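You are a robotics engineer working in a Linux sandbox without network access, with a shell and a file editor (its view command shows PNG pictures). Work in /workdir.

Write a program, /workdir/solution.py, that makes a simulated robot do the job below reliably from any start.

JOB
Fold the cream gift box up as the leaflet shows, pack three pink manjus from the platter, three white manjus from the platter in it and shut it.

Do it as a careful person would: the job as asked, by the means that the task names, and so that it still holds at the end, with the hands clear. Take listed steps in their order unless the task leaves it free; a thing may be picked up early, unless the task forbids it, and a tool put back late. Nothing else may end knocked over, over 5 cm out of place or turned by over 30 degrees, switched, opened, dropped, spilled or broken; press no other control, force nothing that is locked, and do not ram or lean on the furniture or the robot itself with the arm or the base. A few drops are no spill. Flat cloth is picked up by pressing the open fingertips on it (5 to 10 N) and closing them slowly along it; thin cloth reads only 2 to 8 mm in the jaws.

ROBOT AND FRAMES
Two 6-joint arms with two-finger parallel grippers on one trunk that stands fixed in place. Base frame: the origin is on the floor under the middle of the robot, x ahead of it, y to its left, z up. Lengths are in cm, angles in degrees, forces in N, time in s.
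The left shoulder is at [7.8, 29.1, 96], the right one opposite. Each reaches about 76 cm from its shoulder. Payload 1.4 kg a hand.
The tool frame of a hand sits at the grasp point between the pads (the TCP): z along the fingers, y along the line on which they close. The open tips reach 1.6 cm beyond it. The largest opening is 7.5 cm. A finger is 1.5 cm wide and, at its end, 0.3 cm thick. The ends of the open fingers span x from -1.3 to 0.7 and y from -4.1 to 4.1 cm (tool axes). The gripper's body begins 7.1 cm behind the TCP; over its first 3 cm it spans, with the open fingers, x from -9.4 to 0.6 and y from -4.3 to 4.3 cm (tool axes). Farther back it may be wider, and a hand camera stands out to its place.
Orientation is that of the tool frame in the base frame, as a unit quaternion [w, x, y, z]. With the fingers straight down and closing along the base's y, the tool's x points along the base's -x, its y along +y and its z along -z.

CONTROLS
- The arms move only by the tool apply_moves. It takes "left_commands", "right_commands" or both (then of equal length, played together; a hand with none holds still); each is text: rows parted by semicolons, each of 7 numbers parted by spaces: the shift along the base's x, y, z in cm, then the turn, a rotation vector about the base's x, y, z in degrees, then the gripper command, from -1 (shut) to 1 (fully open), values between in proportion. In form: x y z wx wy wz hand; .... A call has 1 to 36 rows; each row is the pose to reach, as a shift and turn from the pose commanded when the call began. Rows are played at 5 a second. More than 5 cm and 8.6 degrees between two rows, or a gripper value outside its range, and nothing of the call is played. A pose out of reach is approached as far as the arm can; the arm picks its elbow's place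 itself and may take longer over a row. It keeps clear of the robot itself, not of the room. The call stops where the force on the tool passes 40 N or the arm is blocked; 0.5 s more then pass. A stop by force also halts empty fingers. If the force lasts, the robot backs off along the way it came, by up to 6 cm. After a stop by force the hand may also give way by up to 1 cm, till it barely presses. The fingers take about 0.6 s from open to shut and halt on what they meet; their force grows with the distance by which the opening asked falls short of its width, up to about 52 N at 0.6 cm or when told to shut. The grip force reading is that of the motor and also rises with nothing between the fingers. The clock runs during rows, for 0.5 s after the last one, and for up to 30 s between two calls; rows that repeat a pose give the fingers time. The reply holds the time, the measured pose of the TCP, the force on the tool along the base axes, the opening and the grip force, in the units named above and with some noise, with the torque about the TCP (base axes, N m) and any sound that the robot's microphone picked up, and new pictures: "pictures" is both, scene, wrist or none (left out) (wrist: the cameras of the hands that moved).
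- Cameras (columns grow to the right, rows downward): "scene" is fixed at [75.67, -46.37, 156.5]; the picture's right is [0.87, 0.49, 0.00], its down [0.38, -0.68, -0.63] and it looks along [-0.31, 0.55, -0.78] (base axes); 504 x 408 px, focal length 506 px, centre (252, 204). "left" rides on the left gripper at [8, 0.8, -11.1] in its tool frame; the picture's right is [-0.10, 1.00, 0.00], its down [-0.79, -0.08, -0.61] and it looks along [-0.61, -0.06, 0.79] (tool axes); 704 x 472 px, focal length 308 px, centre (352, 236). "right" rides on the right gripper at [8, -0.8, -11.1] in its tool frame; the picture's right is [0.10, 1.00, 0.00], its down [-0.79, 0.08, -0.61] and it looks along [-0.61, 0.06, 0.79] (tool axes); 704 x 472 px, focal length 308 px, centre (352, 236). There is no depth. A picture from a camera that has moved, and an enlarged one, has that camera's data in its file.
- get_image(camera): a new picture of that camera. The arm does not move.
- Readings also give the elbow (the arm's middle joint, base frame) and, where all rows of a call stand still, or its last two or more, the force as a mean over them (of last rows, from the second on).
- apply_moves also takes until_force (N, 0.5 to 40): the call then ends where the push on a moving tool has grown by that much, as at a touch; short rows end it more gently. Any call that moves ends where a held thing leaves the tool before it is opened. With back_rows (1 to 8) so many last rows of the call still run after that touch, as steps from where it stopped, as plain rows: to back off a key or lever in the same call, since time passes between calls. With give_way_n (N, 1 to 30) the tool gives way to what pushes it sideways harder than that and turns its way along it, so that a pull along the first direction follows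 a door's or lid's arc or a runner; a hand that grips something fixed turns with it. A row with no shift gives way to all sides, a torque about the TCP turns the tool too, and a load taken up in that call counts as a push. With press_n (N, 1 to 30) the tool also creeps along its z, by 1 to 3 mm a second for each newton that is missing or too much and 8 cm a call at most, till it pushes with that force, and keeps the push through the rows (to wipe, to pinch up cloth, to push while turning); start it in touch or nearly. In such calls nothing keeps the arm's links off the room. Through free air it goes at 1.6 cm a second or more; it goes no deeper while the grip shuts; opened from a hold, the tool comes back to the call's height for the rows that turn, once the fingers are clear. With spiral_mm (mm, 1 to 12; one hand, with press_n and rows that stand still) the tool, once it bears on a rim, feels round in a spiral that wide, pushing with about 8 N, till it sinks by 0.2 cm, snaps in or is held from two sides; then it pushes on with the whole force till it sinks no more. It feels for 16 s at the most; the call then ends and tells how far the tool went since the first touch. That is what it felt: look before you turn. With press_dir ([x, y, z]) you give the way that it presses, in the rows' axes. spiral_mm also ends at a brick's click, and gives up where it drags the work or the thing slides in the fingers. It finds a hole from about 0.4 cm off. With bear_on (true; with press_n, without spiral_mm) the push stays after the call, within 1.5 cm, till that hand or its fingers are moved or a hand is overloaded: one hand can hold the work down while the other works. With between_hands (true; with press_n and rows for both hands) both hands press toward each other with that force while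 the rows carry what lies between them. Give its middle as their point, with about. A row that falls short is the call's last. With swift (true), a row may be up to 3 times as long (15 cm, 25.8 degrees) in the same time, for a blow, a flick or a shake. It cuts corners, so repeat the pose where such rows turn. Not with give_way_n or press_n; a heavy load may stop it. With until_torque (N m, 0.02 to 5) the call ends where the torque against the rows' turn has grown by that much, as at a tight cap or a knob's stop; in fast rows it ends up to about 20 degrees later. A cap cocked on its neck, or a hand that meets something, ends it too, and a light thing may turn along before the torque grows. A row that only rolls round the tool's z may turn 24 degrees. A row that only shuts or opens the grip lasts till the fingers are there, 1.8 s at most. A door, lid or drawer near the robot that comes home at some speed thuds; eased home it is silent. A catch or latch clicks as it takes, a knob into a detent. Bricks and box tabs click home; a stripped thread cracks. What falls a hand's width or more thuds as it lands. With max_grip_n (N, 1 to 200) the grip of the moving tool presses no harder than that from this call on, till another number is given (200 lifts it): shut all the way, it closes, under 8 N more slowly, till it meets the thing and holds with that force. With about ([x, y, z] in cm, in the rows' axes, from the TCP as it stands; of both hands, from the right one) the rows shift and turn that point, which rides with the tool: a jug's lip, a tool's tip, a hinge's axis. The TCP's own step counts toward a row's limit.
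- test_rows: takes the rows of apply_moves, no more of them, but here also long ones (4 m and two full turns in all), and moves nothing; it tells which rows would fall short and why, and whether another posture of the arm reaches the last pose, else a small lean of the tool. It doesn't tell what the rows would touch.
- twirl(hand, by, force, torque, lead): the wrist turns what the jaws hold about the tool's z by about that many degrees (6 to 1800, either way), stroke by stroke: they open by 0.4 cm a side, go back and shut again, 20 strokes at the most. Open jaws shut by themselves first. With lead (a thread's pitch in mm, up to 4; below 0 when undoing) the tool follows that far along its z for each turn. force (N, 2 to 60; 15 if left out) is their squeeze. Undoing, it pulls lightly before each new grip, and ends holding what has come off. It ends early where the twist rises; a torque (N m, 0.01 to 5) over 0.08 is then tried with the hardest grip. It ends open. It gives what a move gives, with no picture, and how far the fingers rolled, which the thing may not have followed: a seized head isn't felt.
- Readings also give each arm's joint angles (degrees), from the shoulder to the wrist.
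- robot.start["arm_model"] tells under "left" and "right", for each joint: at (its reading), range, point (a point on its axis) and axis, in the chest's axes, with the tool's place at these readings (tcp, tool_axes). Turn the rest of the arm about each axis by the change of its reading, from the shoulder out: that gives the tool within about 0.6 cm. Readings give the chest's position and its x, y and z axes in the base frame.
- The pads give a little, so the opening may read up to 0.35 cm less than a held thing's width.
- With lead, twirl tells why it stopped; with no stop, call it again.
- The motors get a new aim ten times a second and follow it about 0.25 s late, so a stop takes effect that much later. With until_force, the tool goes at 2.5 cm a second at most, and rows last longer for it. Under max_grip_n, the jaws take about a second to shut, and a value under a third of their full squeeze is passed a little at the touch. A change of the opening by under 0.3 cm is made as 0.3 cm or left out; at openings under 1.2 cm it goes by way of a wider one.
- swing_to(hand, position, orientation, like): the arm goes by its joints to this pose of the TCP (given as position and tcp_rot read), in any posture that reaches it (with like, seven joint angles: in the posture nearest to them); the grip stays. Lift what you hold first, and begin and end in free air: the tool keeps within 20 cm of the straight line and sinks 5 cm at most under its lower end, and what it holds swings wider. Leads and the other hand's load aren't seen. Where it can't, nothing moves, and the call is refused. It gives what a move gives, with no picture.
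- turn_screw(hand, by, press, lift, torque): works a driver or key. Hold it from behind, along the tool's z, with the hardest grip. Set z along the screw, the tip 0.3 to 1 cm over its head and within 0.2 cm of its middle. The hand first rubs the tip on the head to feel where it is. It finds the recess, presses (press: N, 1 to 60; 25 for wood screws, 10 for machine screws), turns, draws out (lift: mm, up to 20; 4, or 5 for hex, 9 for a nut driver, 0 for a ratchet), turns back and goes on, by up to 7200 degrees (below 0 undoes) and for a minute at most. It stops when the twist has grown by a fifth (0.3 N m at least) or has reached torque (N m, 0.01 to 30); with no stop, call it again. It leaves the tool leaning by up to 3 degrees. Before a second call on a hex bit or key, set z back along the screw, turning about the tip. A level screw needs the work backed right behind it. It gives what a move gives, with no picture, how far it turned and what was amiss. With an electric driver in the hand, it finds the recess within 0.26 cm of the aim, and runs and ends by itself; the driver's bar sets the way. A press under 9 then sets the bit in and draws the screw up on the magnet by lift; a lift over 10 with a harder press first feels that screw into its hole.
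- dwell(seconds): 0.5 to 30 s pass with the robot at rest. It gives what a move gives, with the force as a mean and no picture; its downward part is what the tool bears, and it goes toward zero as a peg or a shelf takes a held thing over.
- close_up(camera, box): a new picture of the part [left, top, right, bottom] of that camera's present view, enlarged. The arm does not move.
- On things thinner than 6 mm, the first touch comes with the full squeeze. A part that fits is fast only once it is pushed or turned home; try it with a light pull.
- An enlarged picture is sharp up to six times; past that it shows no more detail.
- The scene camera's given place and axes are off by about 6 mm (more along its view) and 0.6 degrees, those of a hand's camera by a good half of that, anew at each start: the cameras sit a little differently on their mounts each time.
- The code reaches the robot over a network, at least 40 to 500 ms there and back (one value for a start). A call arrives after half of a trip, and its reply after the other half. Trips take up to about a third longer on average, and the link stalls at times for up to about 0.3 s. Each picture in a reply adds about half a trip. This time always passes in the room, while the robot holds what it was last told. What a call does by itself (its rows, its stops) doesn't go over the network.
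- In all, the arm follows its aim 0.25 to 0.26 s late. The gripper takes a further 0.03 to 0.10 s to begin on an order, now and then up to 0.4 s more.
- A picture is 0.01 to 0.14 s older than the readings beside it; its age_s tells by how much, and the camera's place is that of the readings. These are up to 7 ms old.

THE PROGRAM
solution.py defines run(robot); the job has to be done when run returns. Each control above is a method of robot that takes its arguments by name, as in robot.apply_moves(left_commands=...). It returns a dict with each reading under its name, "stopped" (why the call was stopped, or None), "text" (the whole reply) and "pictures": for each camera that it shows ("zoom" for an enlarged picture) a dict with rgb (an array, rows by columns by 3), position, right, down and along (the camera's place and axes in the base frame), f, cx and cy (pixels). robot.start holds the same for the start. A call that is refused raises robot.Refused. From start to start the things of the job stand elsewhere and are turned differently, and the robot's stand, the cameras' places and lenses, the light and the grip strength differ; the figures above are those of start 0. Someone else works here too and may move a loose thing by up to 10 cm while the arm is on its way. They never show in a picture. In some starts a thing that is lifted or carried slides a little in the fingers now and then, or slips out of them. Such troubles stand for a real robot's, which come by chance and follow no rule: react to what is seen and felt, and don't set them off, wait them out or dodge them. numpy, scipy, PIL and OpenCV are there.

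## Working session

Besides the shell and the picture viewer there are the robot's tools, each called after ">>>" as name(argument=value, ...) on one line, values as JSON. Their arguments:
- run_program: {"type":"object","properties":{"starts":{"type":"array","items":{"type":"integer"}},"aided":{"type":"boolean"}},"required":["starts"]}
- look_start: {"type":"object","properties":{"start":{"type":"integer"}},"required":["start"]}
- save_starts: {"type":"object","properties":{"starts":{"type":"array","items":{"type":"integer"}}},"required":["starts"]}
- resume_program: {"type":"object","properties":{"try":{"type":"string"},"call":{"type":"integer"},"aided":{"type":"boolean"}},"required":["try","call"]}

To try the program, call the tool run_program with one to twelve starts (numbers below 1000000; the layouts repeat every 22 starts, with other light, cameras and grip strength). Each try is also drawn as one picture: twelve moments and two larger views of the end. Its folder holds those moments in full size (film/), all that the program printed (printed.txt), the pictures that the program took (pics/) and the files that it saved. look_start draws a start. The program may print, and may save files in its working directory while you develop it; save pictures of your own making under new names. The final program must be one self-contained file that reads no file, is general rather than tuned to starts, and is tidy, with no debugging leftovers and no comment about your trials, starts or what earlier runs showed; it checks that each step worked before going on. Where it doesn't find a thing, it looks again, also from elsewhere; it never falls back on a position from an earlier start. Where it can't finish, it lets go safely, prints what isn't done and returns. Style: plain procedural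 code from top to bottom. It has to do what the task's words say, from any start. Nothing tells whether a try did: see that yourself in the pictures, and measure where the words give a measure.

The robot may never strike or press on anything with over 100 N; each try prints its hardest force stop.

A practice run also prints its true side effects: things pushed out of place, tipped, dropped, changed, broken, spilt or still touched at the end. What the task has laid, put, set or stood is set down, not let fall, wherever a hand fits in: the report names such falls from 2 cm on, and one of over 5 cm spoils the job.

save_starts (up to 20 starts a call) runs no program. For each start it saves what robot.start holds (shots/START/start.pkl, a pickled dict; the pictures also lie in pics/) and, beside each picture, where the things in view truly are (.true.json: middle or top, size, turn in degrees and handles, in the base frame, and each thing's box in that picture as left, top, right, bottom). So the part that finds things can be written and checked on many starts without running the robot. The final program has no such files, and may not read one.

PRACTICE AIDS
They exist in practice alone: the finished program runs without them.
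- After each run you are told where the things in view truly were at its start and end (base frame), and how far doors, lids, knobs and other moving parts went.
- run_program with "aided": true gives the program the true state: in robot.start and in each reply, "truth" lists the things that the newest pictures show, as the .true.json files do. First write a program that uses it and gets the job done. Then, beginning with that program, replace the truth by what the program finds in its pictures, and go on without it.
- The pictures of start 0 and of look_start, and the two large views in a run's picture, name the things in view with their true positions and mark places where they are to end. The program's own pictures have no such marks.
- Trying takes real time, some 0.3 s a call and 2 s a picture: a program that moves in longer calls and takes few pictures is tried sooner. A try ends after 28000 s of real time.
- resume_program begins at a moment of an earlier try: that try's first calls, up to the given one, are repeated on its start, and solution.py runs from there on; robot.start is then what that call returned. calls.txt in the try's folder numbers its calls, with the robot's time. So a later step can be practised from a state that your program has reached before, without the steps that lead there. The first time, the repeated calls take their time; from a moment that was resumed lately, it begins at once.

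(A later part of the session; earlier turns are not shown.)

>>> run_program(starts=[0,1,2], aided=true)

```text
start 0: the program ran to its end; ended at 20 s after 9 calls; force stops 0; side effects: none; picture: runs/069_start0/film.png
truly, at the start (base frame, cm): cream gift box middle [40.8, 15.8, 72.1], turned -46.0 degrees; pink manju middle [63.1, 0.9, 74.2], turned -45.0 degrees; cream gift box inside top [40.9, 16.0, 72.3], turned -46.0 degrees; pink manju middle [57.6, -4.6, 74.2], turned -45.0 degrees; pink manju middle [52.1, -10.1, 74.2], turned -45.0 degrees; white manju middle [57.8, -15.8, 74.2], turned -45.0 degrees; white manju middle [63.3, -10.2, 74.2], turned -45.0 degrees; white manju middle [68.8, -4.7, 74.2], turned -45.0 degrees; cream gift box left front ear middle [24.6, 17.9, 72.1], turned to -0.0 degrees (shut 90.0, open 0.0); cream gift box front wall middle [33.4, 8.8, 72.1], turned to -0.0 degrees (shut 90.0, open 0.0); cream gift box wall top middle [31.3, 6.8, 72.1], turned to -0.0 degrees (shut 90.0, open 0.0); cream gift box left side middle [32.0, 25.0, 72.1], turned to 0.0 degrees (shut 90.0, open 0.0); cream gift box inner wall middle [29.3, 4.8, 72.1], turned to -0.0 degrees (shut 90.0, open 0.0); cream gift box right front ear middle [42.2, -0.4, 72.1], turned to -0.0 degrees (shut 90.0, open 0.0); cream gift box left back ear middle [39.3, 32.1, 72.1], turned to 0.0 degrees (shut 90.0, open 0.0); cream gift box back wall middle [48.2, 22.9, 72.1], turned to -0.0 degrees (shut 90.0, open 0.0)
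truly, at the end (base frame, cm): cream gift box middle [40.8, 15.8, 72.1], turned -46.0 degrees; pink manju middle [63.1, 0.9, 74.2], turned -45.0 degrees; cream gift box inside top [40.9, 16.0, 72.3], turned -46.0 degrees; pink manju middle [57.6, -4.6, 74.2], turned -45.0 degrees; pink manju middle [52.1, -10.1, 74.2], turned -45.0 degrees; white manju middle [57.8, -15.8, 74.2], turned -45.0 degrees; white manju middle [63.3, -10.2, 74.2], turned -45.0 degrees; white manju middle [68.8, -4.7, 74.2], turned -45.0 degrees; cream gift box left back ear middle [39.3, 32.1, 72.1], turned to 0.0 degrees (shut 90.0, open 0.0); cream gift box left lid wing middle [47.3, 38.3, 72.1], turned to 0.0 degrees (shut 90.0, open 0.0); cream gift box left side middle [32.0, 25.0, 72.1], turned to 0.0 degrees (shut 90.0, open 0.0); cream gift box left front ear middle [24.6, 17.9, 72.1], turned to -0.0 degrees (shut 90.0, open 0.0); cream gift box back wall middle [48.2, 22.9, 72.1], turned to -0.0 degrees (shut 90.0, open 0.0); cream gift box lid middle [55.2, 29.6, 72.1], turned to 0.0 degrees (shut 90.0, open 0.0); cream gift box right front ear middle [42.2, -0.4, 72.1], turned to -0.0 degrees (shut 90.0, open 0.0); cream gift box lid flap middle [61.8, 36.0, 72.1], turned to 0.0 degrees (shut 90.0, open 0.0)
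truly, parts that move: cream gift box left front ear turns from 90 (shut) to 0 (open) degrees: -0 at the start, -0 to -0 on the way, -0 at the end; cream gift box front wall turns from 90 (shut) to 0 (open) degrees: -0 at the start, -0 to -0 on the way, -0 at the end; cream gift box wall top turns from 90 (shut) to 0 (open) degrees: -0 at the start, -0 to -0 on the way, -0 at the end; cream gift box left side turns from 90 (shut) to 0 (open) degrees: 0 at the start, 0 to 0 on the way, 0 at the end; cream gift box inner wall turns from 90 (shut) to 0 (open) degrees: -0 at the start, -0 to -0 on the way, -0 at the end; cream gift box right front ear turns from 90 (shut) to 0 (open) degrees: -0 at the start, -0 to -0 on the way, -0 at the end; cream gift box left back ear turns from 90 (shut) to 0 (open) degrees: 0 at the start, 0 to 0 on the way, 0 at the end; cream gift box back wall turns from 90 (shut) to 0 (open) degrees: -0 at the start, -0 to -0 on the way, -0 at the end
Stopped: the move ended early: out of reach. Not done: find the things and calibrate the arms; fold the tray; fold the back wall, the wings and the flap; pack the pink manjus; pack the white manjus; shut the box.

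start 1: the program ran to its end; ended at 18 s after 9 calls; force stops 0; side effects: none; picture: runs/069_start1/film.png
truly, at the start (base frame, cm): cream gift box middle [37.8, 17.5, 72.1], turned -50.0 degrees; pink manju middle [48.6, -6.6, 74.2], turned -45.0 degrees; cream gift box inside top [38.0, 17.6, 72.3], turned -50.0 degrees; pink manju middle [54.1, -1.1, 74.2], turned -45.0 degrees; pink manju middle [59.6, 4.5, 74.2], turned -45.0 degrees; white manju middle [54.2, -12.2, 74.2], turned -45.0 degrees; white manju middle [65.3, -1.2, 74.2], turned -45.0 degrees; white manju middle [59.8, -6.7, 74.2], turned -45.0 degrees; cream gift box front wall middle [30.0, 10.9, 72.1], turned to -0.0 degrees (shut 90.0, open 0.0); cream gift box wall top middle [27.8, 9.1, 72.1], turned to -0.0 degrees (shut 90.0, open 0.0); cream gift box left front ear middle [21.8, 20.6, 72.1], turned to -0.0 degrees (shut 90.0, open 0.0); cream gift box inner wall middle [25.6, 7.2, 72.1], turned to -0.0 degrees (shut 90.0, open 0.0); cream gift box left side middle [29.6, 27.2, 72.1], turned to 0.0 degrees (shut 90.0, open 0.0); cream gift box right front ear middle [38.2, 1.2, 72.1], turned to -0.0 degrees (shut 90.0, open 0.0); cream gift box back wall middle [45.7, 24.1, 72.1], turned to -0.0 degrees (shut 90.0, open 0.0); cream gift box right side middle [46.0, 7.8, 72.1], turned to 0.0 degrees (shut 90.0, open 0.0)
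truly, at the end (base frame, cm): cream gift box middle [37.8, 17.5, 72.1], turned -50.0 degrees; pink manju middle [48.6, -6.6, 74.2], turned -45.0 degrees; cream gift box inside top [38.0, 17.6, 72.3], turned -50.0 degrees; pink manju middle [54.1, -1.1, 74.2], turned -45.0 degrees; pink manju middle [59.6, 4.5, 74.2], turned -45.0 degrees; white manju middle [54.2, -12.2, 74.2], turned -45.0 degrees; white manju middle [65.3, -1.2, 74.2], turned -45.0 degrees; white manju middle [59.8, -6.7, 74.2], turned -45.0 degrees; cream gift box left front ear middle [21.8, 20.6, 72.1], turned to -0.0 degrees (shut 90.0, open 0.0); cream gift box left side middle [29.6, 27.2, 72.1], turned to 0.0 degrees (shut 90.0, open 0.0); cream gift box front wall middle [30.0, 10.9, 72.1], turned to -0.0 degrees (shut 90.0, open 0.0); cream gift box wall top middle [27.8, 9.1, 72.1], turned to -0.0 degrees (shut 90.0, open 0.0); cream gift box inner wall middle [25.6, 7.2, 72.1], turned to -0.0 degrees (shut 90.0, open 0.0); cream gift box left back ear middle [37.4, 33.8, 72.1], turned to 0.0 degrees (shut 90.0, open 0.0); cream gift box back wall middle [45.7, 24.1, 72.1], turned to -0.0 degrees (shut 90.0, open 0.0); cream gift box right front ear middle [38.2, 1.2, 72.1], turned to -0.0 degrees (shut 90.0, open 0.0)
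truly, parts that move: cream gift box front wall turns from 90 (shut) to 0 (open) degrees: -0 at the start, -0 to -0 on the way, -0 at the end; cream gift box wall top turns from 90 (shut) to 0 (open) degrees: -0 at the start, -0 to -0 on the way, -0 at the end; cream gift box left front ear turns from 90 (shut) to 0 (open) degrees: -0 at the start, -0 to -0 on the way, -0 at the end; cream gift box inner wall turns from 90 (shut) to 0 (open) degrees: -0 at the start, -0 to -0 on the way, -0 at the end; cream gift box left side turns from 90 (shut) to 0 (open) degrees: 0 at the start, 0 to 0 on the way, 0 at the end; cream gift box right front ear turns from 90 (shut) to 0 (open) degrees: -0 at the start, -0 to -0 on the way, -0 at the end; cream gift box back wall turns from 90 (shut) to 0 (open) degrees: -0 at the start, -0 to -0 on the way, -0 at the end; cream gift box right side turns from 90 (shut) to 0 (open) degrees: 0 at the start, 0 to 0 on the way, 0 at the end
Stopped: the move ended early: out of reach. Not done: find the things and calibrate the arms; fold the tray; fold the back wall, the wings and the flap; pack the pink manjus; pack the white manjus; shut the box.

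start 2: the program ran to its end; ended at 865 s after 314 calls; force stops 0; side effects: none; picture: runs/069_start2/film.png
truly, at the start (base frame, cm): cream gift box middle [43.3, 12.2, 72.1], turned -40.0 degrees; pink manju middle [55.7, -13.6, 74.2], turned -45.0 degrees; cream gift box inside top [43.4, 12.4, 72.3], turned -40.0 degrees; pink manju middle [61.2, -8.1, 74.2], turned -45.0 degrees; pink manju middle [66.7, -2.6, 74.2], turned -45.0 degrees; white manju middle [72.3, -8.3, 74.2], turned -45.0 degrees; white manju middle [61.3, -19.3, 74.2], turned -45.0 degrees; white manju middle [66.8, -13.8, 74.2], turned -45.0 degrees; cream gift box left front ear middle [27.0, 12.5, 72.1], turned to -0.0 degrees (shut 90.0, open 0.0); cream gift box wall top middle [34.9, 2.2, 72.1], turned to -0.0 degrees (shut 90.0, open 0.0); cream gift box inner wall middle [33.1, 0.0, 72.1], turned to -0.0 degrees (shut 90.0, open 0.0); cream gift box front wall middle [36.8, 4.4, 72.1], turned to -0.0 degrees (shut 90.0, open 0.0); cream gift box left side middle [33.6, 20.4, 72.1], turned to 0.0 degrees (shut 90.0, open 0.0); cream gift box right front ear middle [46.5, -3.8, 72.1], turned to -0.0 degrees (shut 90.0, open 0.0); cream gift box left back ear middle [40.1, 28.2, 72.1], turned to 0.0 degrees (shut 90.0, open 0.0); cream gift box back wall middle [49.9, 20.1, 72.1], turned to -0.0 degrees (shut 90.0, open 0.0)
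truly, at the end (base frame, cm): cream gift box middle [43.9, 13.6, 72.2], turned -50.0 degrees; pink manju middle [55.7, -13.6, 74.2], turned -45.0 degrees; cream gift box inside top [44.0, 13.7, 72.3], turned -50.0 degrees; pink manju middle [61.2, -8.1, 74.2], turned -45.0 degrees; pink manju middle [66.7, -2.6, 74.2], turned -45.0 degrees; white manju middle [72.3, -8.3, 74.2], turned -45.0 degrees; white manju middle [61.3, -19.3, 74.2], turned -45.0 degrees; white manju middle [66.8, -13.8, 74.2], turned -45.0 degrees; cream gift box left side middle [37.2, 21.7, 74.7], turned to 81.4 degrees (shut 90.0, open 0.0); cream gift box left back ear middle [45.2, 24.8, 75.1], turned to 72.9 degrees (shut 90.0, open 0.0); cream gift box left lid wing middle [52.1, 35.4, 72.2], turned to 0.0 degrees (shut 90.0, open 0.0); cream gift box back wall middle [51.8, 20.1, 72.1], turned to -0.0 degrees (shut 90.0, open 0.0); cream gift box right front ear middle [43.3, 3.2, 75.1], turned to 94.2 degrees (shut 90.0, open 0.0); cream gift box lid middle [59.2, 26.3, 72.1], turned to 0.0 degrees (shut 90.0, open 0.0); cream gift box inner wall middle [36.8, 7.7, 79.7], turned to -0.5 degrees (shut 90.0, open 0.0); cream gift box wall top middle [36.2, 7.2, 77.0], turned to 45.3 degrees (shut 90.0, open 0.0)
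truly, parts that move: cream gift box left front ear turns from 90 (shut) to 0 (open) degrees: -0 at the start, -6.2 to 153.8 on the way, 91.7 at the end; cream gift box wall top turns from 90 (shut) to 0 (open) degrees: -0 at the start, -0 to 78.4 on the way, 45.3 at the end; cream gift box inner wall turns from 90 (shut) to 0 (open) degrees: -0 at the start, -3.5 to 14.3 on the way, -0.5 at the end; cream gift box front wall turns from 90 (shut) to 0 (open) degrees: -0 at the start, -3.2 to 106.3 on the way, 61.4 at the end; cream gift box left side turns from 90 (shut) to 0 (open) degrees: 0 at the start, 0 to 137.6 on the way, 81.4 at the end; cream gift box right front ear turns from 90 (shut) to 0 (open) degrees: -0 at the start, -10.5 to 158.8 on the way, 94.2 at the end; cream gift box left back ear turns from 90 (shut) to 0 (open) degrees: 0 at the start, -6.1 to 152.2 on the way, 72.9 at the end; cream gift box back wall turns from 90 (shut) to 0 (open) degrees: -0 at the start, -0.3 to 0.3 on the way, -0 at the end
Stopped: could not lock the front wall. Not done: fold the tray; fold the back wall, the wings and the flap; pack the pink manjus; pack the white manjus; shut the box.
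```

```bash
cd /workdir; grep -v ' > ' runs/069_start0/log.txt | cut -c1-130 | head -90
```

```text
   # 6 left hand out of reach, approached as far as the arm can: row 10 (row 10: the arm would meet the robot's body; short by 0.3
   travel score left -0.3
Stopped: the move ended early: out of reach. Not done: find the things and calibrate the arms; fold the tray; fold the back wall, 
```

```bash
cd /workdir
cut -c1-150 runs/069_start2/log.txt | head -120
```

```text
left 5 [0.3 0.2 0.4 0.3 0.2 0.5]
right 5 [0.1 0.2 0.4 0.3 0.3 0.6]
 = [24] u22.0 v39.2 -40
 > fold the left side l c0.0 ls7.0 p[-13. -0. 3.] z[0.1 0. ] r c0.7 lfe4.8 p[6. 0. 0.] z[0.1 0.6]
[30] up L [-10.8 0.2 2.8] e[0.3 0.2 -0.3] F[-10. 1. 0.] g6.6 ls=30 box[0. 0.]-0
[32] over L [-5.8 0.2 2.3] e[-0.3 0.2 -0.2] F[-6. -0. 8.] g3.7 lfe=-4 ls=137 lbe=-4 box[0.1 0.1]-0
 = [38] u22.1 v39.4 -40 ls81
 > move the box l c0.0 lbe1.5 p[-11. 3. 7.] z[0. 0.]
[42] moved L [-14.5 0.7 3.4] e[0.2 -0.2 0.1] F[2. -0. -2.] g0.2 lfe=-1 ls=89 lbe=-1 box[-4.6 -2.7]-5
 = [46] u17.7 v36.3 -45 ls81
 > fold the right side r c0.5 rs7.0 p[13. -6. 3.] z[-0.1 -0. ] l c0.8 robot0.8 p[-3. -5. 0.] z[0.7 0.1]
   travel score left -1.6
   # 48 left hand out of reach, approached as far as the arm can: row 3 (row 3: the arm would meet the robot's body; short by 1.4 cm and 0.0 degrees)
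Trying to fold the right side: the move ended early: out of reach
   # 50 left hand out of reach, approached as far as the arm can: row 5 (row 5: the arm would meet the robot's body; short by 0.6 cm and 0.0 degrees)
While withdrawing: the move ended early: out of reach
 = [53] u17.7 v36.3 -45
 > fold the right side r c0.9 rs7.0 p[13. -6. 3.] z[-0.1 -0. ] l c1.1 robot0.8 p[-3. -5. 0.] z[0.7 0.1]
   travel score left -1.6
[59] up R [10.9 -6.1 2.6] e[-0.2 -0.1 -0.6] F[10. -1. 0.] g6.6 ls=81 rs=27 box[0. 0.]0
[61] over R [5.4 -5.9 2.6] e[-0.1 0.1 0.1] F[4. -1. 7.] g3.7 rfe=-6 rs=138 box[0. 0.]0
   travel score left -1.6
 = [68] u17.9 v36.3 -45 rs88?
 > move the box l c0.0 lbe1.5 p[-11. 3. 7.] z[0. 0.]
[72] moved L [-8. 4.7 3.8] e[1. -0. 0.4] F[-1. -1. 0.] g0.2 ls=90 box[2.1 1.8]0
 = [76] u19.9 v38.0 -45 ls81 rs88?
 > fold the left front ear l c6.0 robot-0.3 p[-14. -11. 5.] z[0.1 -0.4] r c0.6 rs1.3 p[6. 0. 0.] z[-0.3 0.3]
   # 82 left hand out of reach, approached as far as the arm can: row 3 (row 3: the arm would meet the other arm; short by 0.6 cm and 0.0 degrees)
Trying to fold the left front ear: the move ended early: out of reach
   travel score left -0.4
 = [87] u20.9 v38.9 -49 lfe2 ls81
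 > fold the left front ear l c5.5 robot-0.1 p[-14. -11. 6.] z[0.4 -0.3] r c0.4 rs2.7 p[6. 4. 0.] z[-0. 0.4]
[93] over L [-6.8 -4.8 3.6] e[0.9 -0.6 0.2] F[-1. -2. 2.] g0.0 lfe=147 ls=83 rs=82 box[0. 0.]0
 = [99] u20.9 v38.9 -49 lfe87 ls82
 > fold the right front ear r c4.6 rs4.7 p[14. -11. 6.] z[-0.4 0.3] l c0.0 rs2.6 p[0. 5. 0.] z[0. 0.]
[105] over R [8.8 -3.7 2.9] e[0.3 0. -0.1] F[-1. -4. 1.] g0.0 ls=82 rfe=158 rs=71 box[0. 0.]0
 = [112] u20.9 v38.9 -49 rfe94 rs88?
 > fold the left back ear l c2.3 behind1.9 p[-15. 11. 5.] z[0.3 -0.3] r c0.6 rfe2.0 p[-0. -5. 0.] z[-0.1 0.6]
[118] over L [-8.1 2.7 3.3] e[0.7 -0.9 0.3] F[2. 2. -1.] g0.0 lfe=87 ls=72 rfe=94 lbe=152 box[0. 0.]0
 = [124] u20.9 v39.0 -49 ls72 lbe90
 > fold the right back ear l c6.0 rs5.1 p[14. 11. 6.] z[0.3 0.2] r c0.9 robot1.8 p[-5. -10. 0.] z[-0.1 0.4]
[130] over L [10.2 2.9 3.4] e[1.5 -0.7 0.3] F[-1. -0. 0.] g0.0 rbe=170 box[0. 0.]0
 = [137] u20.9 v39.0 -49 rs88? rbe94?
 > fold the left side l c0.0 lbe6.0 p[-11. -0. 7.] z[0.1 -0. ] r c0.2 rs2.6 p[6. 0. 0.] z[-0. 0.3]
[142] over L [-8. -0.6 3.9] e[0.2 -0.6 0. ] F[-5. -0. -1.] g3.7 ls=92 lbe=90 rbe=102 box[0. 0.]0
 = [147] u20.9 v39.0 -49 ls82
 > lift the front r c1.0 rs1.7 p[8. -15. 3.] z[-0.1 -0. ] l c0.8 lbe2.3 p[-4. -5. 0.] z[0.2 -0.5]
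[153] up R [5.8 -14.8 5. ] e[-0.8 -0.6 -0.3] F[5. -7. -2.] g6.6 wt=4 iw=2 fw=32 ls=82 box[ 0.2 -0.1]-2
 = [160] u21.1 v38.9 -51 fw12?
 > raise the front r c0.6 rfe2.6 p[3. -16. 6.] z[-0. 0.2] l c1.0 iw1.1 p[-3. -1. 0.] z[0.6 0.1]
[165] over R [2.3 -4.4 9.1] e[-0.2 0. 0.2] F[0. -4. 2.] g6.5 lfe=89 wt=7 iw=6 fw=85 box[0. 0.]0
 = [172] u21.2 v38.9 -51 fw48?
 > roll the front r c0.2 base1.9 p[3. -16. 9.] z[-0. 0.2] l c0.4 lbe1.6 p[-3. 2. 0.] z[0.1 -0.2]
Trying to lock the front wall: the right hand is held up
 = [211] u21.2 v38.9 -51 lfe92 wt35 iw1 ls66 fw48?
 > roll the front r c0.4 base1.9 p[-0. -13. 11.] z[-0. 0.1] l c0.5 lbe1.1 p[-3. 2. 0.] z[0.1 -0.2]
Trying to lock the front wall: the right hand is held up
   # 245 right hand out of reach, approached as far as the arm can: row 2 (row 2: the arm would meet the other arm; short by 0.9 cm and 1.0 degrees)
While withdrawing: the move ended early: out of reach
While withdrawing: apply_moves was refused: row 1 steps farther than a row can; nothing moved
   # 246 left hand out of reach, approached as far as the arm can: row 1 (row 1: the arm would meet the other arm; short by 0.5 cm and 0.0 degrees)
While withdrawing: the move ended early: out of reach
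   travel score left -1.8
 = [248] u21.2 v38.9 -51 lfe130 wt78 iw6 ls85 rfe130 rs85 rbe102 fw93
 > roll the front r c0.4 base1.9 p[2. -6. 9.] z[-0. 0.2] l c0.5 lbe1.7 p[-3. 2. 0.] z[0.1 -0.2]
   travel score left -1.7
Trying to lock the front wall: apply_moves was refused: row 1 steps farther than a row can; nothing moved
   # 252 right hand out of reach, approached as far as the arm can: row 2 (row 2: the arm would meet the other arm; short by 0.6 cm and 1.0 degrees)
While withdrawing: the move ended early: out of reach
 = [257] u21.3 v38.8 -51 lfe92 wt45 iw2 ls82 rfe94 lbe73 fw93?
 > roll the front r c0.9 base1.9 p[3. -8. 11.] z[-0. 0.2] l c0.5 lbe1.7 p[-6. 4. 0.] z[0. 0.]
   # 279 stopped in row 2 (right hand): the held thing left the tool; the commanded pose is now the measured one
Trying to lock the front wall: the move ended early: stopped in row 2 (right hand): the held thing left the tool; the commanded pose is now the measur
 = [285] u21.4 v40.3 -51 wt44 iw-1 fw93?
 > roll the front r c0.6 base1.9 p[2. -8. 12.] z[-0. 0.2] l c0.4 lbe1.6 p[-6. 4. 0.] z[0. 0.]
   # 304 stopped in row 2 (right hand): the held thing left the tool; the commanded pose is now the measured one
Trying to lock the front wall: the move ended early: stopped in row 2 (right hand): the held thing left the tool; the commanded pose is now the measur
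 = [310] u21.4 v40.7 -50 wt44? fw93?
Stopped: could not lock the front wall. Not done: fold the tray; fold the back wall, the wings and the flap; pack the pink manjus; pack the white manj
```

```bash
cd /workdir; ls; wc -l src/*.py dev/*.py; cat mk.sh
```

```text
__pycache__
dev
mk.sh
mont.py
pics
runs
shots
solution.py
src
start0
tab.py
view
   275 src/1_core.py
    80 src/2_box.py
   250 src/3_room.py
   455 src/5_fold.py
   220 src/6_pack.py
    67 dev/aided.py
    16 dev/an1.py
    22 dev/an10.py
    24 dev/an11.py
    10 dev/an12.py
    19 dev/an13.py
    19 dev/an14.py
    32 dev/an2.py
    22 dev/an3.py
    18 dev/an4.py
    27 dev/an5.py
    15 dev/an6.py
     9 dev/an7.py
    32 dev/an8.py
    10 dev/an9.py
    30 dev/body.py
    33 dev/boxfk.py
    29 dev/cal0.py
   253 dev/core.py
    44 dev/devlib.py
    21 dev/dry.py
     1 dev/e0.py
    14 dev/e1.py
    13 dev/e10.py
     6 dev/e11.py
    18 dev/e12.py
    14 dev/e13.py
     3 dev/e14.py
     7 dev/e15.py
     8 dev/e16.py
     5 dev/e17.py
     5 dev/e18.py
    13 dev/e19.py
    19 dev/e2.py
     3 dev/e20.py
     8 dev/e21.py
    18 dev/e3.py
    17 dev/e4.py
    14 dev/e5.py
    12 dev/e6.py
     5 dev/e7.py
    21 dev/e8.py
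     9 dev/e9.py
    43 dev/edge.py
   104 dev/f1.py
   161 dev/f2.py
   252 dev/f3.py
   279 dev/f4.py
   285 dev/f5.py
    83 dev/f6.py
   102 dev/f7.py
    98 dev/f8.py
    98 dev/f8_ok.py
    60 dev/hooks.py
    25 dev/kin.py
    93 dev/lib0.py
    23 dev/model.py
    20 dev/rect.py
   189 dev/room.py
    41 dev/vis0.py
    10 dev/why.py
  4231 total
#!/bin/bash
# ./mk.sh aided|seeing|final ["RESUME tuple"] [extra files]
cd /workdir; mode=$1; resume=${2:-None}; shift; shift
case $mode in
aided) ( cat src/[12356]*.py; echo 'SL=[SLOT,mirror(SLOT)]'; sed -e '/^from model/d' -e 's/project(/project0(/g' -e 's/SLOTS/SL/' dev/edge.py; cat dev/vis0.py dev/hooks.py dev/aided.py "$@"; echo "RESUME=$resume" ) > solution.py;;
seeing) ( cat src/[1-6]*.py dev/hooks.py dev/watch.py "$@"; echo "RESUME=$resume" ) > solution.py;;
final) cat src/[1-6]*.py | sed -e '/  #D$/d' -e 's/; show(.*  #S$//' > solution.py;;
esac
python3 -m py_compile solution.py
```

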